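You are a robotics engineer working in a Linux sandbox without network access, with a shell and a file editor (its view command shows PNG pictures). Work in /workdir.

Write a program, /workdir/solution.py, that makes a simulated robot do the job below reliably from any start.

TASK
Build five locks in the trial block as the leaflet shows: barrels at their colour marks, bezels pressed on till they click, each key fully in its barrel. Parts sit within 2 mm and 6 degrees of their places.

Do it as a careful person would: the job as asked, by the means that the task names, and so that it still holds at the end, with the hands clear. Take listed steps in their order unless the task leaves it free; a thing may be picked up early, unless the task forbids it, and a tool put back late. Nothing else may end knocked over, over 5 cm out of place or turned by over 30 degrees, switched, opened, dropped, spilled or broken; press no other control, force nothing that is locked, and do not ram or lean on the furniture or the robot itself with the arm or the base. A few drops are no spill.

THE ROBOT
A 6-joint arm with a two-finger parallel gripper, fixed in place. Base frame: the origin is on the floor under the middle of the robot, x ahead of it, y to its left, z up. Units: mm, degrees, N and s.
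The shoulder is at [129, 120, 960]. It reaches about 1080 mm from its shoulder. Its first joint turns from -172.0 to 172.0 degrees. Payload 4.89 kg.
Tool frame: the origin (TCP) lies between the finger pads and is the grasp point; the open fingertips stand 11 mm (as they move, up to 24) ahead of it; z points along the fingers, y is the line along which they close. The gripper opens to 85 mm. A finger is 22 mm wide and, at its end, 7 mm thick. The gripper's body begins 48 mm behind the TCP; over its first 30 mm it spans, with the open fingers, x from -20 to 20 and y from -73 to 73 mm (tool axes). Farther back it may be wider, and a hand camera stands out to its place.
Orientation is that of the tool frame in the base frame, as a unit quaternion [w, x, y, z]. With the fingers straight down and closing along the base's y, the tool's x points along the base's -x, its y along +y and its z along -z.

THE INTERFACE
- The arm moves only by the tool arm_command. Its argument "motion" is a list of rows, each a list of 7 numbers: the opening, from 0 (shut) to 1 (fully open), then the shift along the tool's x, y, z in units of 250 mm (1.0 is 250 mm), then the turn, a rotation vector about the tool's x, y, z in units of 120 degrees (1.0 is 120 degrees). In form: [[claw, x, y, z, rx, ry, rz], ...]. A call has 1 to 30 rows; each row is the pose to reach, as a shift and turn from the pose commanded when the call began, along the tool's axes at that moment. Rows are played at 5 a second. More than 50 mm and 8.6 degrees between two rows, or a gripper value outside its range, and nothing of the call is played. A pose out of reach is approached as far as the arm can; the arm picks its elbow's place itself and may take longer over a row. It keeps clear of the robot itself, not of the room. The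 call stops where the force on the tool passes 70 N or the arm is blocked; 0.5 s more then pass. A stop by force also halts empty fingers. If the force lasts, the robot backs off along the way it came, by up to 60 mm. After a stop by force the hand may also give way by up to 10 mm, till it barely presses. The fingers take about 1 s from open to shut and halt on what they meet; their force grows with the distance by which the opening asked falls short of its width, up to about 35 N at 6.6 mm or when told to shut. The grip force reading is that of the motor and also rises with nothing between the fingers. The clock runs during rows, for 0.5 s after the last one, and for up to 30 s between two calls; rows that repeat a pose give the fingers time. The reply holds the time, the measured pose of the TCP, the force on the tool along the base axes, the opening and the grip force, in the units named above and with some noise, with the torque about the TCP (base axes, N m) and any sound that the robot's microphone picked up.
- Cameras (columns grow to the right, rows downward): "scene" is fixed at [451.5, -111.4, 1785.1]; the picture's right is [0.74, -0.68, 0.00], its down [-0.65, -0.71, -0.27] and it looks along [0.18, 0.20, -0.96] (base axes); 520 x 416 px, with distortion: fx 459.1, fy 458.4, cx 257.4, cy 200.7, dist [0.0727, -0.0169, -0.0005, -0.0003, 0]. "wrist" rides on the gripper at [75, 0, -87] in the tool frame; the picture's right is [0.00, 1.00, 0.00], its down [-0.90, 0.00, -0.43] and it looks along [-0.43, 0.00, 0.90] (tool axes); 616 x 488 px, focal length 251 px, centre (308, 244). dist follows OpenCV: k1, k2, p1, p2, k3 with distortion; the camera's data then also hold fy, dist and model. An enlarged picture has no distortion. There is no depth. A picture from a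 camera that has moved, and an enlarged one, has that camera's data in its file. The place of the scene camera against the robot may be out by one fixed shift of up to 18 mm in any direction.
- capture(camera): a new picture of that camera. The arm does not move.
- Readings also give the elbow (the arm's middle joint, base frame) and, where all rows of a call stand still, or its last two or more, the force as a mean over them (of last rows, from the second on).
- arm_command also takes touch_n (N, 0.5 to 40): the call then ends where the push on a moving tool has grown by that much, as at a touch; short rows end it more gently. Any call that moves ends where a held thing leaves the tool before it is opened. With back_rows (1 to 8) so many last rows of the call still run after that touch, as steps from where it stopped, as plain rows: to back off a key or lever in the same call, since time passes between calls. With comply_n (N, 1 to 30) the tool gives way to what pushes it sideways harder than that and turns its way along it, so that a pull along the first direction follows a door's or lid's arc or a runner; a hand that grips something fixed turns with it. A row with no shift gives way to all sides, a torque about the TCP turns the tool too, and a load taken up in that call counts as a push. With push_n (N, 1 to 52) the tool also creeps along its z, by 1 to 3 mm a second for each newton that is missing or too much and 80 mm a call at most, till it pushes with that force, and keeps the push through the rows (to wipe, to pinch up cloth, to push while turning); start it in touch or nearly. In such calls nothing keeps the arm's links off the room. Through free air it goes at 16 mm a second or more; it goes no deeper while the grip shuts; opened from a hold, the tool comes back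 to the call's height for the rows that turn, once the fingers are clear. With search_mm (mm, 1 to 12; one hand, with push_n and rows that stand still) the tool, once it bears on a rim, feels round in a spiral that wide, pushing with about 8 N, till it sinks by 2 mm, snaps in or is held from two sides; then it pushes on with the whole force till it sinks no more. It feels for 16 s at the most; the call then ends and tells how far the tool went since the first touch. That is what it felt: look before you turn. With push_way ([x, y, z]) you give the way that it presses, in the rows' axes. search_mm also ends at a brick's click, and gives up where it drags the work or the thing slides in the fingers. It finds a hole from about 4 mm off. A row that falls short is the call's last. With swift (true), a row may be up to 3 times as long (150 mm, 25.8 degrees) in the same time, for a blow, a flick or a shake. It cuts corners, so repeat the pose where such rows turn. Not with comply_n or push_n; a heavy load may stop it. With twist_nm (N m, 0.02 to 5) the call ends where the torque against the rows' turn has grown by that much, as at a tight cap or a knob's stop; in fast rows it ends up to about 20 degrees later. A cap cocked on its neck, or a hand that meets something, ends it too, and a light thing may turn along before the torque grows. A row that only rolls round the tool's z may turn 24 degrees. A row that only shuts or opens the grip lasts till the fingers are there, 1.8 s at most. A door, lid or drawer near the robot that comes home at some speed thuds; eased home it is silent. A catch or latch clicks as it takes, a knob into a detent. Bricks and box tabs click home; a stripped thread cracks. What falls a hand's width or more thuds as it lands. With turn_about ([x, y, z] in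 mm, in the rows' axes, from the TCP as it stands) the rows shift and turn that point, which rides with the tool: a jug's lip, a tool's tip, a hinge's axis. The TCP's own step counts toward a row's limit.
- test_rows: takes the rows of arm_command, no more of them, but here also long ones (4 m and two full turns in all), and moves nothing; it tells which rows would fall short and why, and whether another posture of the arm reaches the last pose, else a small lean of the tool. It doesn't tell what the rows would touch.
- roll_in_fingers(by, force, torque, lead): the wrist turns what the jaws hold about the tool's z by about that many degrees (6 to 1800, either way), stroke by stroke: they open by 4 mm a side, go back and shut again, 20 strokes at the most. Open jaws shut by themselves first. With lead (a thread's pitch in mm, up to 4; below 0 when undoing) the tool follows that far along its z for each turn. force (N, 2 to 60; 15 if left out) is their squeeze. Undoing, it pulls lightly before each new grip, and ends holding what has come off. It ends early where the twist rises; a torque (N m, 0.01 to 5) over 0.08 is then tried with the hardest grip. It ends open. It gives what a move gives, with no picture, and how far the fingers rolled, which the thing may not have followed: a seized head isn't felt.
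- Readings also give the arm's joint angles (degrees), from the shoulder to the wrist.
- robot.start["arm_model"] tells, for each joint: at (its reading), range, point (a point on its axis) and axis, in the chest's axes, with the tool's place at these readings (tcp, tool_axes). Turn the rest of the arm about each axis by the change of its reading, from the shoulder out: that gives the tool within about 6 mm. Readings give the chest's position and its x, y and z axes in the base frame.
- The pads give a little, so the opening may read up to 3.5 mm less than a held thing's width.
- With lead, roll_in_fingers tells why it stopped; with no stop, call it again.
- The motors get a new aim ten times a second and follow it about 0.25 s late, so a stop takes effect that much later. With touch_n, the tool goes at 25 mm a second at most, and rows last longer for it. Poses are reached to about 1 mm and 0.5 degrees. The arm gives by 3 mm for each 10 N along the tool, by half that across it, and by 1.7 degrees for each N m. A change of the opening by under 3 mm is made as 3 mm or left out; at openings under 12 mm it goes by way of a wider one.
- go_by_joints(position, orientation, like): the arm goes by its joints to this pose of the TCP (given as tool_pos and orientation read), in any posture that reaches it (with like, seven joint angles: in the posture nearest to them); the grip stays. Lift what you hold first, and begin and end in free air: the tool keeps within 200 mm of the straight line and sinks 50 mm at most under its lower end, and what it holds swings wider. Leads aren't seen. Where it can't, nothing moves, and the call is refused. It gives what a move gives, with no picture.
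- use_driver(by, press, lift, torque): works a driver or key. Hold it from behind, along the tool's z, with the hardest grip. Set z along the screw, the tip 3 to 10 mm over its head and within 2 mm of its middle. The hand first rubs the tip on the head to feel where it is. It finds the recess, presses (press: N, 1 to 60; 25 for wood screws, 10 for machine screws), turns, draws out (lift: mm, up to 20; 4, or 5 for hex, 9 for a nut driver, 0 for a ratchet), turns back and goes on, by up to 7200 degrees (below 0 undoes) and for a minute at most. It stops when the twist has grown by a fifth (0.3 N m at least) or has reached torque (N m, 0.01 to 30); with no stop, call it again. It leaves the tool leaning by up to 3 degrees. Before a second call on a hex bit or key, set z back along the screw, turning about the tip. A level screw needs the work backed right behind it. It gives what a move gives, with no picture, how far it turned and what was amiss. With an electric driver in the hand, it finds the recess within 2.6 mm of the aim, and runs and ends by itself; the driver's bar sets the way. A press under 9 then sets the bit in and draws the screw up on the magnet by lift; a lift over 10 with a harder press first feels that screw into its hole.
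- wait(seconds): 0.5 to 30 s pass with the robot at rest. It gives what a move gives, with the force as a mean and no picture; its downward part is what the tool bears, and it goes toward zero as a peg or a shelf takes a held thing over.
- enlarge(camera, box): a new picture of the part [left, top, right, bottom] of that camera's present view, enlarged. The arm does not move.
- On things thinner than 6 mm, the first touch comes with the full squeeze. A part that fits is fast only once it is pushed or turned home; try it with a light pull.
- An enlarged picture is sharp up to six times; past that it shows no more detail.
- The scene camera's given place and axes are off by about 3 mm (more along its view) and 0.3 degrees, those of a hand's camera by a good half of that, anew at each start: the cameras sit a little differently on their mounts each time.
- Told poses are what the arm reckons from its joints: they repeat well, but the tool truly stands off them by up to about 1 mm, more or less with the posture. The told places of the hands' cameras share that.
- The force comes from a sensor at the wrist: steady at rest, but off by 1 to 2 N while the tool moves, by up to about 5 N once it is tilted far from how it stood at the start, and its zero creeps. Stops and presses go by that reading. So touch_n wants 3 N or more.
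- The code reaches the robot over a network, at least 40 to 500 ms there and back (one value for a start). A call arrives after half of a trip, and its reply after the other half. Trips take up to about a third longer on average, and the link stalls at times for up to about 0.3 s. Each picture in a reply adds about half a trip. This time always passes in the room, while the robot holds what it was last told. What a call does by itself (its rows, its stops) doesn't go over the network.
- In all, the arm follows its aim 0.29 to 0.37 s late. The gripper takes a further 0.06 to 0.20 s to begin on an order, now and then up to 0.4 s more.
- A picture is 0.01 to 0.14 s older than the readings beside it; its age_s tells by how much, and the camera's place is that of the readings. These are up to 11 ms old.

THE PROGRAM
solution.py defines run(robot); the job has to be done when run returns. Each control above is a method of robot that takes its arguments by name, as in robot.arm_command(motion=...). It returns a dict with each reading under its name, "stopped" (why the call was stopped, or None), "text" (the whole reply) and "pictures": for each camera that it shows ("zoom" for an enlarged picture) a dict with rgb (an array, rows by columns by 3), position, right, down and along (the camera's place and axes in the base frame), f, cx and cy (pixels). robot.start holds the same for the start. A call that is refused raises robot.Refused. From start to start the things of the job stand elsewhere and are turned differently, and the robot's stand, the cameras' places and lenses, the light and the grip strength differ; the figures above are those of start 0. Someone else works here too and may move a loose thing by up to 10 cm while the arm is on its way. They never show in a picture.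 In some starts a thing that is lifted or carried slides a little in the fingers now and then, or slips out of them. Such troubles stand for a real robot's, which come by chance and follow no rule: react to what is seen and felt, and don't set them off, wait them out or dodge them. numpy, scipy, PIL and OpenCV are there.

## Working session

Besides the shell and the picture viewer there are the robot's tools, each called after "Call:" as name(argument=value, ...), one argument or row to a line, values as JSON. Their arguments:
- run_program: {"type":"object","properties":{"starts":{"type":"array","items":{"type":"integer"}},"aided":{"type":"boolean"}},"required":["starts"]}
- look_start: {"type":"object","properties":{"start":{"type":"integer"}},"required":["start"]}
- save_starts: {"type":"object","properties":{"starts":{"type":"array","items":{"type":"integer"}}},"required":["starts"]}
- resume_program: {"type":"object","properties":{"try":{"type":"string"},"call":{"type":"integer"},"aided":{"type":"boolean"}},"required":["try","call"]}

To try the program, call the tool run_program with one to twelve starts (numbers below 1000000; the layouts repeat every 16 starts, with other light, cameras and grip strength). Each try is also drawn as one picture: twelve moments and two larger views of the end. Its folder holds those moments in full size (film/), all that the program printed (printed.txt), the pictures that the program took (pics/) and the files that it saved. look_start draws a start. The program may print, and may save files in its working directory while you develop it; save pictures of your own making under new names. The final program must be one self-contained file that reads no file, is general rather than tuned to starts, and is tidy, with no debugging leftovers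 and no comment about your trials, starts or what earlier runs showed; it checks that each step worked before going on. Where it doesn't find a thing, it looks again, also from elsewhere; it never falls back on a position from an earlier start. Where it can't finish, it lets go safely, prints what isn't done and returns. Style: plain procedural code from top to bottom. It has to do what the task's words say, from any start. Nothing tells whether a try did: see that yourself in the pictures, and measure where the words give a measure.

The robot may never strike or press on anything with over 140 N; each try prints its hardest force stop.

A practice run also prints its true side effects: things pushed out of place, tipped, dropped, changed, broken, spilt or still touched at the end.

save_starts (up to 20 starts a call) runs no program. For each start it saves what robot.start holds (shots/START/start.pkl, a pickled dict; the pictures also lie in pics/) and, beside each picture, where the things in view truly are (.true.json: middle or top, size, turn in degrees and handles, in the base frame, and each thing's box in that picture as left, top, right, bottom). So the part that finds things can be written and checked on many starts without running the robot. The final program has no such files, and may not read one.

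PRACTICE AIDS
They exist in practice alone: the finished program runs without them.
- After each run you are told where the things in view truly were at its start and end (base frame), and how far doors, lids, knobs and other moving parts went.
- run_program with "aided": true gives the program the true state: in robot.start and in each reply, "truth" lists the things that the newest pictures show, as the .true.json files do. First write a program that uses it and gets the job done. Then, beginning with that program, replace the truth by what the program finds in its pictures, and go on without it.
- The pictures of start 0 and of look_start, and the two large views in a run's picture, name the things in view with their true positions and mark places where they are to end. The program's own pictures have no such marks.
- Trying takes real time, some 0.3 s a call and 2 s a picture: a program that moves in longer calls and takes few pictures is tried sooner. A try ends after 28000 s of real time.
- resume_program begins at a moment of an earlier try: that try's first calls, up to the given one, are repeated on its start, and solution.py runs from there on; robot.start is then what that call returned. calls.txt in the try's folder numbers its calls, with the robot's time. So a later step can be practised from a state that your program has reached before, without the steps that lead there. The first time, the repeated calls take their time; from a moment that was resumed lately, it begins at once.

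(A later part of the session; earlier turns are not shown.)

Call:
run_program(
  starts=[131,128,137,138,142,143,129,130,134,135,136,141],
)

```text
start 131: the program ran to its end; ended at 1819 s after 1042 calls; force stops 0; side effects: none; picture: runs/029_start131/film.png
truly, at the start (base frame, mm): lock housing middle [768.0, 44.0, 752.0], turned -122.0 degrees; red barrel middle [579.0, -44.0, 747.0], turned 98.0 degrees; lock housing middle [608.0, -163.0, 752.0], turned 112.0 degrees; yellow barrel middle [584.0, 141.0, 756.0], turned 80.0 degrees; lock housing middle [752.0, -153.0, 752.0], turned -71.0 degrees; green barrel middle [580.0, -115.0, 756.0], turned -114.0 degrees; lock housing middle [659.0, 83.0, 760.0], turned 140.0 degrees; blue barrel middle [585.0, 31.0, 756.0], turned -17.0 degrees; lock housing middle [677.0, -161.0, 752.0], turned 39.0 degrees; white barrel middle [579.0, 91.0, 756.0], turned -48.0 degrees; chrome bezel middle [635.0, -225.0, 753.0], turned -90.0 degrees; red trial key middle [705.0, -326.0, 776.0], turned -90.0 degrees; chrome bezel middle [582.0, -247.0, 745.0], turned -78.0 degrees; yellow trial key middle [705.0, -426.0, 776.0], turned -90.0 degrees; chrome bezel middle [602.0, -344.0, 750.0], turned -163.0 degrees; green trial key middle [705.0, -276.0, 776.0], turned -90.0 degrees
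truly, at the end (base frame, mm): red barrel middle [815.0, -48.0, 771.0], turned -88.0 degrees; lock housing middle [815.0, -48.0, 771.0], turned 88.0 degrees; yellow barrel middle [815.0, -104.0, 771.0], turned 91.0 degrees; green barrel middle [815.0, -160.0, 771.0], turned -90.0 degrees; blue barrel middle [815.0, -216.0, 771.0], turned -90.0 degrees; white barrel middle [815.0, -272.0, 771.0], turned -90.0 degrees; chrome bezel middle [815.0, -272.0, 784.0], turned -91.0 degrees; red trial key middle [705.0, -326.0, 776.0], turned -90.0 degrees; chrome bezel middle [795.0, 198.0, 745.0], turned 161.0 degrees; yellow trial key middle [815.0, -104.0, 786.0], turned -89.0 degrees; chrome bezel middle [815.0, -104.0, 784.0], turned -156.0 degrees; green trial key middle [815.0, -161.0, 786.0], turned -91.0 degrees; chrome bezel middle [815.0, -160.0, 784.0], turned 119.0 degrees; blue trial key middle [815.0, -217.0, 786.0], turned -90.0 degrees; chrome bezel middle [815.0, -216.0, 784.0], turned 101.0 degrees; white trial key middle [815.0, -273.0, 786.0], turned -90.0 degrees
That did not work: a housing slipped out of the fingers
That did not work: a bezel slipped out of the fingers
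That did not work: no bezel is found where one was seen
That did not work: no bezel is found where one was seen
That did not work: a bezel sits too askew in the fingers
That did not work: a bezel had to be put down askew
That did not work: a bezel does not go in
That did not work: a bezel does not go in
That did not work: a bezel sits too askew in the fingers
That did not work: a bezel sits too askew in the fingers
That did not work: a bezel had to be put down askew
Not done: bezel 5, key 5
real 2826 s

start 128: the program ran to its end; ended at 2058 s after 1138 calls; force stops 0; side effects: ls barrel4 on the floor; picture: runs/029_start128/film.png
truly, at the start (base frame, mm): lock housing middle [723.0, -56.0, 750.0], turned -171.0 degrees; red barrel middle [579.0, 40.0, 756.0], turned 59.0 degrees; lock housing middle [753.0, 167.0, 752.0], turned 24.0 degrees; yellow barrel middle [694.0, 264.0, 756.0], turned 95.0 degrees; lock housing middle [551.0, 124.0, 752.0], turned -27.0 degrees; green barrel middle [668.0, -79.0, 756.0], turned 12.0 degrees; lock housing middle [709.0, -85.0, 752.0], turned 75.0 degrees; blue barrel middle [654.0, 108.0, 764.0], turned -16.0 degrees; lock housing middle [599.0, 248.0, 752.0], turned 122.0 degrees; white barrel middle [583.0, 125.0, 747.0], turned 85.0 degrees; chrome bezel middle [605.0, -57.0, 745.0], turned -122.0 degrees; red trial key middle [731.0, -262.0, 776.0], turned -80.0 degrees; chrome bezel middle [660.0, -198.0, 753.0], turned -44.0 degrees; yellow trial key middle [749.0, -360.0, 776.0], turned -80.0 degrees; chrome bezel middle [591.0, -237.0, 745.0], turned 153.0 degrees; green trial key middle [723.0, -213.0, 776.0], turned -80.0 degrees
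truly, at the end (base frame, mm): red barrel middle [815.0, 52.0, 771.0], turned 90.0 degrees; lock housing middle [815.0, -172.0, 771.0], turned 90.0 degrees; blue barrel middle [815.0, -116.0, 771.0], turned -89.0 degrees; chrome bezel middle [815.0, -4.0, 784.0], turned -129.0 degrees; red trial key middle [815.0, 52.0, 786.0], turned -89.0 degrees; chrome bezel middle [815.0, -116.0, 784.0], turned -38.0 degrees; yellow trial key middle [815.0, -4.0, 786.0], turned -90.0 degrees; chrome bezel middle [815.0, -60.0, 784.0], turned 162.0 degrees; green trial key middle [815.0, -61.0, 786.0], turned -90.0 degrees; chrome bezel middle [815.0, 52.0, 784.0], turned -81.0 degrees; blue trial key middle [815.0, -117.0, 786.0], turned -90.0 degrees; chrome bezel middle [563.0, -310.0, 745.0], turned -77.0 degrees; white trial key middle [740.0, -312.0, 776.0], turned -80.0 degrees; leaflet middle [1030.0, 26.0, 873.0], turned -105.0 degrees; barrel board middle [670.0, 105.0, 750.0], turned -90.0 degrees; key board middle [697.0, -268.0, 755.0], turned -80.0 degrees
That did not work: the fingers did not close on the part
That did not work: a barrel is no longer where it was
That did not work: a barrel lies where the camera cannot get to
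That did not work: a barrel lies where the camera cannot get to
That did not work: a barrel lies where the camera cannot get to
That did not work: a barrel lies where the camera cannot get to
That did not work: no barrel is found where one was seen
That did not work: a barrel lies where the camera cannot get to
That did not work: a barrel lies where the camera cannot get to
Not done: barrel 1, bezel 1, key 1
real 3319 s

start 137: the program ran to its end; ended at 807 s after 557 calls; force stops 0; side effects: none; picture: runs/029_start137/film.png
truly, at the start (base frame, mm): lock housing middle [909.0, 139.0, 752.0], turned 59.0 degrees; red barrel middle [765.0, -9.0, 764.0], turned 11.0 degrees; lock housing middle [772.0, 114.0, 760.0], turned -38.0 degrees; yellow barrel middle [660.0, 149.0, 756.0], turned 159.0 degrees; lock housing middle [799.0, -94.0, 752.0], turned 31.0 degrees; green barrel middle [678.0, -84.0, 747.0], turned -38.0 degrees; lock housing middle [974.0, 226.0, 752.0], turned -111.0 degrees; blue barrel middle [675.0, 20.0, 756.0], turned -47.0 degrees; lock housing middle [850.0, -21.0, 752.0], turned -169.0 degrees; white barrel middle [675.0, 67.0, 756.0], turned -13.0 degrees; chrome bezel middle [719.0, -129.0, 749.0], turned -102.0 degrees; red trial key middle [824.0, -251.0, 776.0], turned -88.0 degrees; chrome bezel middle [786.0, -223.0, 753.0], turned -65.0 degrees; yellow trial key middle [827.0, -351.0, 776.0], turned -88.0 degrees; chrome bezel middle [680.0, -291.0, 745.0], turned -156.0 degrees; green trial key middle [822.0, -201.0, 776.0], turned -88.0 degrees
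truly, at the end (base frame, mm): red barrel middle [915.0, 2.0, 771.0], turned 90.0 degrees; yellow barrel middle [915.0, -54.0, 771.0], turned 89.0 degrees; lock housing middle [915.0, -222.0, 771.0], turned 90.0 degrees; green barrel middle [915.0, -110.0, 771.0], turned -90.0 degrees; blue barrel middle [915.0, -166.0, 771.0], turned -90.0 degrees; white barrel middle [915.0, -222.0, 771.0], turned -91.0 degrees; chrome bezel middle [915.0, -54.0, 784.0], turned -75.0 degrees; red trial key middle [915.0, 2.0, 786.0], turned -90.0 degrees; chrome bezel middle [915.0, -222.0, 784.0], turned -67.0 degrees; yellow trial key middle [915.0, -54.0, 786.0], turned -90.0 degrees; chrome bezel middle [915.0, -110.0, 784.0], turned -148.0 degrees; green trial key middle [915.0, -110.0, 786.0], turned -90.0 degrees; chrome bezel middle [915.0, -166.0, 784.0], turned -110.0 degrees; blue trial key middle [915.0, -166.0, 786.0], turned -90.0 degrees; chrome bezel middle [915.0, 2.0, 784.0], turned -107.0 degrees; white trial key middle [915.0, -223.0, 786.0], turned -90.0 degrees
That did not work: a housing is no longer where it was
All five locks are built.
real 1372 s

start 138: the program ran to its end; ended at 834 s after 546 calls; force stops 0; side effects: none; picture: runs/029_start138/film.png
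truly, at the start (base frame, mm): lock housing middle [772.0, 303.0, 750.0], turned 168.0 degrees; red barrel middle [677.0, 63.0, 756.0], turned -126.0 degrees; lock housing middle [778.0, 148.0, 760.0], turned -121.0 degrees; yellow barrel middle [680.0, 295.0, 756.0], turned 153.0 degrees; lock housing middle [953.0, 217.0, 752.0], turned -125.0 degrees; green barrel middle [774.0, 48.0, 764.0], turned -137.0 degrees; lock housing middle [792.0, -7.0, 752.0], turned 173.0 degrees; blue barrel middle [674.0, 229.0, 756.0], turned 71.0 degrees; lock housing middle [736.0, 355.0, 752.0], turned 115.0 degrees; white barrel middle [716.0, 194.0, 764.0], turned 98.0 degrees; chrome bezel middle [703.0, -79.0, 750.0], turned -118.0 degrees; red trial key middle [805.0, -176.0, 776.0], turned -90.0 degrees; chrome bezel middle [673.0, -127.0, 745.0], turned -5.0 degrees; yellow trial key middle [805.0, -276.0, 776.0], turned -90.0 degrees; chrome bezel middle [673.0, -172.0, 745.0], turned 6.0 degrees; green trial key middle [805.0, -126.0, 776.0], turned -90.0 degrees
truly, at the end (base frame, mm): red barrel middle [915.0, 102.0, 771.0], turned -90.0 degrees; yellow barrel middle [915.0, 46.0, 771.0], turned 90.0 degrees; green barrel middle [915.0, -10.0, 771.0], turned -90.0 degrees; lock housing middle [915.0, -122.0, 771.0], turned 90.0 degrees; blue barrel middle [915.0, -66.0, 771.0], turned 91.0 degrees; white barrel middle [915.0, -122.0, 771.0], turned 90.0 degrees; chrome bezel middle [915.0, 46.0, 784.0], turned -110.0 degrees; red trial key middle [915.0, 102.0, 786.0], turned -90.0 degrees; chrome bezel middle [915.0, -122.0, 784.0], turned -23.0 degrees; yellow trial key middle [915.0, 46.0, 786.0], turned -90.0 degrees; chrome bezel middle [915.0, -66.0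, 784.0], turned 11.0 degrees; green trial key middle [915.0, -10.0, 786.0], turned -90.0 degrees; chrome bezel middle [915.0, 102.0, 784.0], turned -66.0 degrees; blue trial key middle [915.0, -66.0, 786.0], turned -90.0 degrees; chrome bezel middle [915.0, -10.0, 784.0], turned -91.0 degrees; white trial key middle [915.0, -122.0, 786.0], turned -90.0 degrees
That did not work: a bezel is no longer where it was
All five locks are built.
real 1394 s

start 142: the program ran to its end; ended at 816 s after 504 calls; force stops 0; side effects: none; picture: runs/029_start142/film.png
truly, at the start (base frame, mm): lock housing middle [787.0, 198.0, 752.0], turned -79.0 degrees; red barrel middle [780.0, -147.0, 756.0], turned 167.0 degrees; lock housing middle [803.0, -200.0, 752.0], turned -42.0 degrees; yellow barrel middle [675.0, 92.0, 756.0], turned -120.0 degrees; lock housing middle [666.0, -16.0, 752.0], turned 65.0 degrees; green barrel middle [724.0, -124.0, 756.0], turned 47.0 degrees; lock housing middle [758.0, -205.0, 752.0], turned -180.0 degrees; blue barrel middle [758.0, 19.0, 764.0], turned 52.0 degrees; lock housing middle [888.0, 45.0, 752.0], turned 62.0 degrees; white barrel middle [675.0, 28.0, 756.0], turned 171.0 degrees; chrome bezel middle [708.0, -175.0, 745.0], turned -80.0 degrees; red trial key middle [828.0, -378.0, 776.0], turned -80.0 degrees; chrome bezel middle [752.0, -316.0, 753.0], turned -9.0 degrees; yellow trial key middle [845.0, -477.0, 776.0], turned -80.0 degrees; chrome bezel middle [759.0, -389.0, 753.0], turned -80.0 degrees; green trial key middle [820.0, -329.0, 776.0], turned -80.0 degrees
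truly, at the end (base frame, mm): red barrel middle [915.0, -48.0, 771.0], turned 90.0 degrees; yellow barrel middle [915.0, -104.0, 771.0], turned -91.0 degrees; green barrel middle [915.0, -160.0, 771.0], turned -90.0 degrees; lock housing middle [915.0, -272.0, 771.0], turned 90.0 degrees; blue barrel middle [915.0, -217.0, 771.0], turned 92.0 degrees; white barrel middle [915.0, -272.0, 771.0], turned 90.0 degrees; chrome bezel middle [915.0, -160.0, 784.0], turned -81.0 degrees; red trial key middle [915.0, -49.0, 786.0], turned -90.0 degrees; chrome bezel middle [915.0, -217.0, 784.0], turned -21.0 degrees; yellow trial key middle [915.0, -104.0, 786.0], turned -90.0 degrees; chrome bezel middle [915.0, -272.0, 784.0], turned -84.0 degrees; green trial key middle [915.0, -159.0, 786.0], turned -90.0 degrees; chrome bezel middle [915.0, -104.0, 784.0], turned -89.0 degrees; blue trial key middle [915.0, -217.0, 786.0], turned -90.0 degrees; chrome bezel middle [915.0, -48.0, 784.0], turned 21.0 degrees; white trial key middle [915.0, -273.0, 786.0], turned -90.0 degrees
All five locks are built.
real 1353 s

start 143: the program ran to its end; ended at 994 s after 600 calls; force stops 0; side effects: none; picture: runs/029_start143/film.png
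truly, at the start (base frame, mm): lock housing middle [695.0, 94.0, 750.0], turned 84.0 degrees; red barrel middle [755.0, -76.0, 764.0], turned -122.0 degrees; lock housing middle [932.0, 97.0, 752.0], turned -11.0 degrees; yellow barrel middle [674.0, 187.0, 756.0], turned -113.0 degrees; lock housing middle [720.0, -154.0, 752.0], turned -18.0 degrees; green barrel middle [780.0, -150.0, 756.0], turned 108.0 degrees; lock housing middle [989.0, 108.0, 752.0], turned 23.0 degrees; blue barrel middle [669.0, -24.0, 756.0], turned 135.0 degrees; lock housing middle [688.0, -91.0, 752.0], turned 15.0 degrees; white barrel middle [657.0, 43.0, 756.0], turned 61.0 degrees; chrome bezel middle [751.0, -216.0, 753.0], turned -88.0 degrees; red trial key middle [825.0, -314.0, 776.0], turned -88.0 degrees; chrome bezel middle [683.0, -289.0, 745.0], turned -32.0 degrees; yellow trial key middle [828.0, -414.0, 776.0], turned -88.0 degrees; chrome bezel middle [735.0, -320.0, 753.0], turned 85.0 degrees; green trial key middle [823.0, -264.0, 776.0], turned -88.0 degrees
truly, at the end (base frame, mm): red barrel middle [915.0, -48.0, 771.0], turned -90.0 degrees; yellow barrel middle [915.0, -104.0, 771.0], turned -89.0 degrees; lock housing middle [915.0, -272.0, 771.0], turned -90.0 degrees; green barrel middle [915.0, -160.0, 771.0], turned 90.0 degrees; blue barrel middle [915.0, -216.0, 771.0], turned 90.0 degrees; white barrel middle [915.0, -272.0, 771.0], turned 90.0 degrees; chrome bezel middle [915.0, -272.0, 784.0], turned -92.0 degrees; red trial key middle [915.0, -49.0, 786.0], turned -90.0 degrees; chrome bezel middle [915.0, -160.0, 784.0], turned -41.0 degrees; yellow trial key middle [915.0, -104.0, 786.0], turned -90.0 degrees; chrome bezel middle [915.0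, -216.0, 784.0], turned 83.0 degrees; green trial key middle [915.0, -160.0, 786.0], turned -90.0 degrees; chrome bezel middle [915.0, -104.0, 784.0], turned -48.0 degrees; blue trial key middle [915.0, -217.0, 786.0], turned -90.0 degrees; chrome bezel middle [915.0, -48.0, 784.0], turned -89.0 degrees; white trial key middle [915.0, -273.0, 786.0], turned -91.0 degrees
That did not work: a barrel slipped out of the fingers
That did not work: a bezel slipped out of the fingers
All five locks are built.
real 1597 s

start 129: the program ran to its end; ended at 811 s after 504 calls; force stops 0; side effects: none; picture: runs/029_start129/film.png
truly, at the start (base frame, mm): lock housing middle [649.0, -142.0, 752.0], turned 124.0 degrees; red barrel middle [712.0, 35.0, 764.0], turned 169.0 degrees; lock housing middle [843.0, 235.0, 752.0], turned 155.0 degrees; yellow barrel middle [753.0, 258.0, 756.0], turned -32.0 degrees; lock housing middle [695.0, 246.0, 752.0], turned 103.0 degrees; green barrel middle [752.0, -144.0, 756.0], turned -123.0 degrees; lock housing middle [635.0, -93.0, 752.0], turned -68.0 degrees; blue barrel middle [634.0, 125.0, 756.0], turned 28.0 degrees; lock housing middle [624.0, -363.0, 752.0], turned -112.0 degrees; white barrel middle [715.0, 158.0, 764.0], turned -83.0 degrees; chrome bezel middle [695.0, -243.0, 753.0], turned -64.0 degrees; red trial key middle [782.0, -301.0, 776.0], turned -81.0 degrees; chrome bezel middle [615.0, -208.0, 745.0], turned -86.0 degrees; yellow trial key middle [799.0, -400.0, 776.0], turned -81.0 degrees; chrome bezel middle [677.0, -320.0, 749.0], turned -136.0 degrees; green trial key middle [774.0, -252.0, 776.0], turned -81.0 degrees
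truly, at the end (base frame, mm): red barrel middle [865.0, 2.0, 771.0], turned 90.0 degrees; yellow barrel middle [865.0, -54.0, 771.0], turned -90.0 degrees; green barrel middle [865.0, -110.0, 771.0], turned -90.0 degrees; blue barrel middle [865.0, -166.0, 771.0], turned 91.0 degrees; white barrel middle [865.0, -222.0, 771.0], turned -90.0 degrees; chrome bezel middle [865.0, -166.0, 784.0], turned -67.0 degrees; red trial key middle [865.0, 2.0, 786.0], turned -91.0 degrees; chrome bezel middle [865.0, -110.0, 784.0], turned -90.0 degrees; yellow trial key middle [865.0, -54.0, 786.0], turned -90.0 degrees; chrome bezel middle [865.0, 2.0, 784.0], turned -132.0 degrees; green trial key middle [865.0, -110.0, 786.0], turned -90.0 degrees; chrome bezel middle [865.0, -222.0, 784.0], turned 176.0 degrees; blue trial key middle [865.0, -166.0, 786.0], turned -90.0 degrees; chrome bezel middle [865.0, -54.0, 784.0], turned -69.0 degrees; white trial key middle [865.0, -222.0, 786.0], turned -90.0 degrees; leaflet middle [1091.0, -17.0, 873.0], turned -75.0 degrees
All five locks are built.
real 1327 s

start 130: the program ran to its end; ended at 990 s after 518 calls; force stops 0; side effects: none; picture: runs/029_start130/film.png
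truly, at the start (base frame, mm): lock housing middle [847.0, 33.0, 752.0], turned -175.0 degrees; red barrel middle [685.0, -95.0, 764.0], turned -90.0 degrees; lock housing middle [710.0, 147.0, 752.0], turned -147.0 degrees; yellow barrel middle [630.0, 134.0, 756.0], turned -138.0 degrees; lock housing middle [613.0, -244.0, 752.0], turned 137.0 degrees; green barrel middle [790.0, -190.0, 756.0], turned 21.0 degrees; lock housing middle [807.0, -17.0, 752.0], turned 28.0 degrees; blue barrel middle [670.0, -199.0, 756.0], turned -163.0 degrees; lock housing middle [627.0, -173.0, 752.0], turned 143.0 degrees; white barrel middle [623.0, -117.0, 756.0], turned 94.0 degrees; chrome bezel middle [619.0, -300.0, 745.0], turned -2.0 degrees; red trial key middle [755.0, -376.0, 776.0], turned -90.0 degrees; chrome bezel middle [685.0, -325.0, 753.0], turned -90.0 degrees; yellow trial key middle [755.0, -476.0, 776.0], turned -90.0 degrees; chrome bezel middle [648.0, -375.0, 749.0], turned 128.0 degrees; green trial key middle [755.0, -326.0, 776.0], turned -90.0 degrees
truly, at the end (base frame, mm): red barrel middle [865.0, -98.0, 771.0], turned -90.0 degrees; yellow barrel middle [865.0, -154.0, 771.0], turned -89.0 degrees; blue barrel middle [865.0, -266.0, 771.0], turned -90.0 degrees; lock housing middle [865.0, -322.0, 771.0], turned 90.0 degrees; white barrel middle [865.0, -322.0, 771.0], turned 90.0 degrees; chrome bezel middle [865.0, -267.0, 784.0], turned 6.0 degrees; red trial key middle [865.0, -99.0, 786.0], turned -90.0 degrees; chrome bezel middle [865.0, -322.0, 784.0], turned -85.0 degrees; yellow trial key middle [865.0, -155.0, 786.0], turned -91.0 degrees; chrome bezel middle [865.0, -98.0, 784.0], turned 155.0 degrees; green trial key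 middle [865.0, -210.0, 786.0], turned -90.0 degrees; chrome bezel middle [865.0, -210.0, 784.0], turned 158.0 degrees; blue trial key middle [865.0, -267.0, 786.0], turned -90.0 degrees; chrome bezel middle [865.0, -154.0, 784.0], turned 157.0 degrees; white trial key middle [865.0, -322.0, 786.0], turned -90.0 degrees; leaflet middle [1069.0, -232.0, 873.0], turned -80.0 degrees
That did not work: a bezel is no longer where it was
All five locks are built.
real 1438 s

start 134: the program ran to its end; ended at 848 s after 507 calls; force stops 0; side effects: none; picture: runs/029_start134/film.png
truly, at the start (base frame, mm): lock housing middle [774.0, 130.0, 760.0], turned -178.0 degrees; red barrel middle [761.0, 13.0, 764.0], turned -66.0 degrees; lock housing middle [751.0, -125.0, 752.0], turned 88.0 degrees; yellow barrel middle [743.0, 253.0, 756.0], turned -83.0 degrees; lock housing middle [669.0, 137.0, 752.0], turned -148.0 degrees; green barrel middle [691.0, -45.0, 756.0], turned 138.0 degrees; lock housing middle [664.0, 193.0, 752.0], turned -75.0 degrees; blue barrel middle [681.0, 2.0, 756.0], turned -84.0 degrees; lock housing middle [803.0, 258.0, 752.0], turned -45.0 degrees; white barrel middle [712.0, 86.0, 764.0], turned 125.0 degrees; chrome bezel middle [718.0, -186.0, 750.0], turned -73.0 degrees; red trial key middle [812.0, -297.0, 776.0], turned -93.0 degrees; chrome bezel middle [745.0, -242.0, 753.0], turned -93.0 degrees; yellow trial key middle [807.0, -396.0, 776.0], turned -93.0 degrees; chrome bezel middle [743.0, -292.0, 753.0], turned -93.0 degrees; green trial key middle [815.0, -247.0, 776.0], turned -93.0 degrees
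truly, at the end (base frame, mm): red barrel middle [915.0, 2.0, 771.0], turned -90.0 degrees; lock housing middle [915.0, -222.0, 771.0], turned 89.0 degrees; yellow barrel middle [915.0, -54.0, 771.0], turned -90.0 degrees; blue barrel middle [915.0, -166.0, 771.0], turned -90.0 degrees; white barrel middle [915.0, -222.0, 771.0], turned 90.0 degrees; chrome bezel middle [915.0, 2.0, 784.0], turned -69.0 degrees; red trial key middle [915.0, 1.0, 786.0], turned -90.0 degrees; chrome bezel middle [915.0, -166.0, 784.0], turned -92.0 degrees; yellow trial key middle [915.0, -55.0, 786.0], turned -90.0 degrees; chrome bezel middle [915.0, -222.0, 784.0], turned -89.0 degrees; green trial key middle [914.0, -111.0, 786.0], turned -89.0 degrees; chrome bezel middle [915.0, -110.0, 784.0], turned -68.0 degrees; blue trial key middle [915.0, -167.0, 786.0], turned -90.0 degrees; chrome bezel middle [915.0, -54.0, 784.0], turned 137.0 degrees; white trial key middle [915.0, -222.0, 786.0], turned -90.0 degrees; leaflet middle [1107.0, -179.0, 873.0], turned -87.0 degrees
All five locks are built.
real 1313 s

start 135: the program ran to its end; ended at 1291 s after 741 calls; force stops 0; side effects: none; picture: runs/029_start135/film.png
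truly, at the start (base frame, mm): lock housing middle [666.0, 215.0, 752.0], turned 13.0 degrees; red barrel middle [766.0, 113.0, 764.0], turned -105.0 degrees; lock housing middle [674.0, -27.0, 752.0], turned -140.0 degrees; yellow barrel middle [723.0, 226.0, 764.0], turned 99.0 degrees; lock housing middle [961.0, 146.0, 752.0], turned 175.0 degrees; green barrel middle [767.0, 15.0, 764.0], turned 34.0 degrees; lock housing middle [831.0, -49.0, 752.0], turned 90.0 degrees; blue barrel middle [697.0, 106.0, 756.0], turned -100.0 degrees; lock housing middle [688.0, -128.0, 752.0], turned -105.0 degrees; white barrel middle [778.0, 278.0, 756.0], turned -116.0 degrees; chrome bezel middle [784.0, -94.0, 749.0], turned 18.0 degrees; red trial key middle [827.0, -228.0, 776.0], turned -88.0 degrees; chrome bezel middle [776.0, -150.0, 753.0], turned -135.0 degrees; yellow trial key middle [831.0, -328.0, 776.0], turned -88.0 degrees; chrome bezel middle [757.0, -230.0, 753.0], turned -88.0 degrees; green trial key middle [825.0, -178.0, 776.0], turned -88.0 degrees
truly, at the end (base frame, mm): red barrel middle [915.0, 52.0, 771.0], turned 91.0 degrees; green barrel middle [915.0, -60.0, 771.0], turned 90.0 degrees; lock housing middle [915.0, -172.0, 771.0], turned 90.0 degrees; blue barrel middle [915.0, -116.0, 771.0], turned -90.0 degrees; white barrel middle [915.0, -172.0, 771.0], turned -90.0 degrees; chrome bezel middle [915.0, 52.0, 784.0], turned 108.0 degrees; red trial key middle [915.0, 52.0, 786.0], turned -90.0 degrees; chrome bezel middle [915.0, -172.0, 784.0], turned -131.0 degrees; yellow trial key middle [915.0, -4.0, 786.0], turned -90.0 degrees; chrome bezel middle [915.0, -116.0, 784.0], turned -95.0 degrees; green trial key middle [915.0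, -61.0, 786.0], turned -90.0 degrees; chrome bezel middle [915.0, -60.0, 784.0], turned 26.0 degrees; blue trial key middle [915.0, -116.0, 786.0], turned -90.0 degrees; chrome bezel middle [915.0, -4.0, 784.0], turned -112.0 degrees; white trial key middle [915.0, -172.0, 786.0], turned -90.0 degrees; leaflet middle [1145.0, 26.0, 873.0], turned -77.0 degrees
That did not work: a housing slipped out of the fingers
That did not work: a barrel slipped out of the fingers
That did not work: the fingers met something on their way down
That did not work: the fingers met something on their way down
All five locks are built.
real 2052 s

start 136: the program ran to its end; ended at 913 s after 541 calls; force stops 0; side effects: none; picture: runs/029_start136/film.png
truly, at the start (base frame, mm): lock housing middle [960.0, 231.0, 752.0], turned -74.0 degrees; red barrel middle [763.0, -26.0, 756.0], turned -108.0 degrees; lock housing middle [743.0, 301.0, 752.0], turned -37.0 degrees; yellow barrel middle [670.0, 252.0, 756.0], turned 102.0 degrees; lock housing middle [766.0, 249.0, 760.0], turned -161.0 degrees; green barrel middle [681.0, 39.0, 756.0], turned -118.0 degrees; lock housing middle [813.0, -40.0, 752.0], turned 105.0 degrees; blue barrel middle [720.0, 117.0, 764.0], turned -89.0 degrees; lock housing middle [903.0, 168.0, 752.0], turned 117.0 degrees; white barrel middle [677.0, 117.0, 756.0], turned 14.0 degrees; chrome bezel middle [723.0, -95.0, 751.0], turned -149.0 degrees; red trial key middle [805.0, -226.0, 776.0], turned -90.0 degrees; chrome bezel middle [664.0, -52.0, 745.0], turned -3.0 degrees; yellow trial key middle [805.0, -326.0, 776.0], turned -90.0 degrees; chrome bezel middle [690.0, -209.0, 745.0], turned 154.0 degrees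; green trial key middle [805.0, -176.0, 776.0], turned -90.0 degrees
truly, at the end (base frame, mm): red barrel middle [915.0, 52.0, 771.0], turned -90.0 degrees; yellow barrel middle [915.0, -4.0, 771.0], turned 90.0 degrees; lock housing middle [915.0, -172.0, 771.0], turned 90.0 degrees; blue barrel middle [915.0, -116.0, 771.0], turned -90.0 degrees; white barrel middle [915.0, -172.0, 771.0], turned 90.0 degrees; chrome bezel middle [915.0, 52.0, 784.0], turned 125.0 degrees; red trial key middle [915.0, 52.0, 786.0], turned -90.0 degrees; chrome bezel middle [915.0, -60.0, 784.0], turned 0.0 degrees; yellow trial key middle [915.0, -5.0, 786.0], turned -90.0 degrees; chrome bezel middle [915.0, -116.0, 784.0], turned 158.0 degrees; green trial key middle [915.0, -60.0, 786.0], turned -90.0 degrees; chrome bezel middle [915.0, -172.0, 784.0], turned -97.0 degrees; blue trial key middle [915.0, -117.0, 786.0], turned -90.0 degrees; chrome bezel middle [915.0, -4.0, 784.0], turned -165.0 degrees; white trial key middle [915.0, -172.0, 786.0], turned -90.0 degrees; barrel board middle [776.0, 128.0, 750.0], turned -89.0 degrees
That did not work: the fingers did not close on the part
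All five locks are built.
real 1381 s

start 141: the program ran to its end; ended at 1387 s after 826 calls; force stops 0; side effects: none; picture: runs/029_start141/film.png
truly, at the start (base frame, mm): lock housing middle [917.0, 76.0, 752.0], turned 135.0 degrees; red barrel middle [666.0, -1.0, 756.0], turned -139.0 degrees; lock housing middle [674.0, 76.0, 752.0], turned -158.0 degrees; yellow barrel middle [753.0, 213.0, 756.0], turned -162.0 degrees; lock housing middle [824.0, -111.0, 750.0], turned -176.0 degrees; green barrel middle [780.0, -56.0, 764.0], turned -59.0 degrees; lock housing middle [855.0, 293.0, 752.0], turned -52.0 degrees; blue barrel middle [778.0, 59.0, 764.0], turned -80.0 degrees; lock housing middle [679.0, -84.0, 752.0], turned -108.0 degrees; white barrel middle [677.0, 133.0, 756.0], turned -49.0 degrees; chrome bezel middle [743.0, -129.0, 745.0], turned 35.0 degrees; red trial key middle [805.0, -276.0, 776.0], turned -90.0 degrees; chrome bezel middle [664.0, -258.0, 745.0], turned -54.0 degrees; yellow trial key middle [805.0, -376.0, 776.0], turned -90.0 degrees; chrome bezel middle [735.0, -275.0, 753.0], turned -90.0 degrees; green trial key middle [805.0, -226.0, 776.0], turned -90.0 degrees
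truly, at the end (base frame, mm): red barrel middle [915.0, 2.0, 771.0], turned -90.0 degrees; yellow barrel middle [915.0, -54.0, 771.0], turned -90.0 degrees; green barrel middle [915.0, -110.0, 771.0], turned -90.0 degrees; blue barrel middle [915.0, -166.0, 771.0], turned -90.0 degrees; lock housing middle [915.0, -222.0, 771.0], turned -90.0 degrees; white barrel middle [915.0, -222.0, 771.0], turned -90.0 degrees; chrome bezel middle [915.0, -166.0, 784.0], turned 112.0 degrees; red trial key middle [915.0, 2.0, 786.0], turned -90.0 degrees; chrome bezel middle [915.0, -54.0, 784.0], turned -37.0 degrees; yellow trial key middle [915.0, -55.0, 786.0], turned -90.0 degrees; chrome bezel middle [915.0, -222.0, 784.0], turned -89.0 degrees; green trial key middle [915.0, -111.0, 786.0], turned -90.0 degrees; chrome bezel middle [915.0, -110.0, 784.0], turned 49.0 degrees; blue trial key middle [915.0, -167.0, 786.0], turned -90.0 degrees; chrome bezel middle [915.0, 2.0, 784.0], turned -132.0 degrees; white trial key middle [915.0, -222.0, 786.0], turned -90.0 degrees
That did not work: what seemed a grey housing is a grey bezel
That did not work: the fingers did not close on the part
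That did not work: the fingers did not close on the part
That did not work: a housing slipped out of the fingers
That did not work: a bezel slipped out of the fingers
That did not work: a bezel does not go in
All five locks are built.
real 2355 s
```

```bash
cd /workdir; grep -n "== barrel 0" -A60 runs/029_start128/trace.txt | head -75 | cut -c1-190
```

```text
81: 380 == barrel 0
82- 385 #39  INSPECTED barrel [567.6 125.4 746.9] d [-0.2  0.1 -0.2] turn [-0.5  0.8 77.3] tilt 87.0 yaw 85.3 score 0.51 white
83-      plan 0.1s NONE
84-      plan 1.1s NONE
85-      plan 0.5s NONE
86-      plan 1.2s NONE
87-      plan 3.0s cost 19.8 spare 12 w 14 pick tilt 48 yaw 90 put tilt 40 yaw -0 [-8.5  0.  18.9]
88-      plan 0.4s cost 4.8 spare 12 w 12 pick tilt 3 yaw -4 put tilt 2 yaw -90 [18.   0.  20.2]
89- 402 #40  pick barrel [567.6 125.4 746.9] d [-0. -0. -0.] turn [0. 0. 0.] tilt 87.0 yaw 85.3 score 0.29 white
90-That did not work: a barrel is no longer where it was
91- 405   STOP None ['heard: thud'] [658.6, 23.9, 926.8] 84.7 [-1.1, 0.4, 0.2]
92-      peak [530. -82. 752.] ('barrel', 'white', 0.12, 91)
93-      peak [ 702. -146.  752.] ('barrel', 'white', 0.22, 100)
94-      peak [530. -82. 752.] ('barrel', 'white', 0.12, 91)
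95-      peak [ 702. -146.  752.] ('barrel', 'white', 0.22, 100)
96-      peak [668. -66. 752.] None
97-      peak [ 720. -140.  752.] ('barrel', 'white', 0.24, 86)
98-      peak [576.  52. 752.] None
99-      peak [528.  -6. 752.] ('barrel', 'white', 0.08, 177)
100-      peak [690. 276. 752.] None
101-      peak [656. 122. 752.] None
102-      peak [572.  72. 752.] ('barrel', 'white', 0.15, 0)
103-      peak [770. 108. 752.] ('barrel', 'white', 0.21, 90)
104- 414 SURVEY 6 views 102s gone new lacking ['barrel']
105: 414 == barrel 0
106- 448 #41  see_seat NONE barrel [ 815.5 -172.4  786.6] d [0. 0. 0.] turn [0. 0. 0.] tilt 0.0 yaw 90.0 score 0.00
107- 448 DRAG [-114.  -86.   10.] ('tip', array([-123., -110.,   21.]), 'tilt 30 yaw -90', 'way', array([ 0., 52.,  0.]))
108-      down drag_clear [ 0.1 -0.5 -0.8] [-1.7, -0.1, -0.8] 
109-      peak [ 547. -282.  752.] ('barrel', 'white', 0.15, 91)
110-      peak [662. -44. 752.] ('barrel', 'white', 0.15, 177)
111-      peak [ 667. -306.  752.] None
112-      peak [ 548. -208.  752.] ('barrel', 'white', 0.14, 172)
113-      peak [ 702. -142.  752.] ('barrel', None, 0.1, 175)
114-      peak [ 722. -140.  752.] ('barrel', None, 0.09, 80)
115- 507 SURVEY 6 views 106s gone new lacking ['barrel']
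116: 507 == barrel 0
117- 542 #42  see_seat NONE barrel [ 815.5 -172.4  786.6] d [0. 0. 0.] turn [0. 0. 0.] tilt 0.0 yaw 90.0 score 0.00
118-      peak [546. 532. 752.] ('barrel', 'white', 0.25, 0)
119-      peak [1042.  550.  752.] ('barrel', None, 0.15, 87)
120-      peak [546. 532. 752.] ('barrel', 'white', 0.25, 0)
121-      peak [1042.  550.  752.] ('barrel', None, 0.15, 87)
122-      peak [ 513. -326.  752.] ('barrel', 'white', 0.07, 86)
123-      peak [ 513. -442.  752.] ('barrel', 'white', 0.07, 75)
124-      peak [1000.  550.  752.] ('barrel', None, 0.13, 84)
125-      peak [690. 282. 752.] None
126-      peak [ 516. -108.  752.] ('barrel', 'white', 0.07, 69)
127-      peak [576.  52. 752.] None
128-      peak [ 515. -218.  752.] ('barrel', 'white', 0.07, 176)
129-      peak [622. 228. 752.] ('barrel', 'red', 0.32, 173)
130-      peak [1024.  550.  752.] ('barrel', None, 0.15, 90)
131-      peak [ 553. -290.  752.] None
132-      peak [ 755. -374.  752.] ('barrel', None, 0.11, 85)
133-      peak [ 700. -144.  752.] ('barrel', None, 0.08, 89)
134-      peak [ 722. -140.  752.] ('barrel', 'white', 0.24, 102)
135-      peak [522. 530. 752.] ('barrel', None, 0.12, 84)
136-      peak [ 727. -222.  752.] None
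137- 594 SURVEY 21 views 89s gone new lacking ['barrel']
138: 594 == barrel 0
139- 632 #43  see_seat NONE barrel [ 815.5 -172.4  786.6] d [0. 0. 0.] turn [0. 0. 0.] tilt 0.0 yaw 90.0 score 0.00
140-      peak [ 841. -660.  752.] ('barrel', None, 0.09, 88)
141-      peak [692. 278. 752.] None
142-      peak [ 841. -660.  752.] ('barrel', None, 0.09, 88)
143-      peak [692. 278. 752.] None
144-      peak [1114.  546.  752.] ('barrel', None, 0.09, 86)
145-      peak [1060. -198.  752.] ('barrel', 'white', 0.34, 88)
146- 682 SURVEY 20 views 22s gone new barw0.34/88[1052. -192.  747.] lacking []
147- 682 == barrel 1
148- 712 #45  INSPECTED barrel [654.6 107.5 780.8] d [-0.2 -0.1 -0.2] turn [-0.1  0.  -1.3] tilt 0.2 yaw -15.8 score 0.95 blue
149-      plan 0.1s cost 0.9 spare 12 w 14 pick tilt 0 yaw 40 put tilt 0 yaw -34 [-0.  -0.  18.4]
150- 715 #46  pick barrel [654.6 107.6 780.8] d [-0.   0.1 -0. ] turn [-0.1  0.1  0.7] tilt 0.1 yaw -15.1 score 0.86 blue
151-      shut 14.4
152- 726 #47  held barrel [ 815.5 -116.9  835.9] d [ 0.2 -0.1  0.3] turn [0.1 0.3 0. ] tilt 0.3 yaw 89.9 score 0.78 open 14.4 
153-      target [ 0.  -0.5  0. ] short 3 tilt 0 yaw -34
154-      down insert [-0.2 -0.   2.7] [-1.2, 0.2, -1.0] 
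155- 738 #48  see_seat barrel [ 815.7 -116.5  786.8] d [ 0.2 -0.1  0.2] turn [ 0.  -0.   0.2] tilt 0.0 yaw -89.8 score 0.91 blue
```

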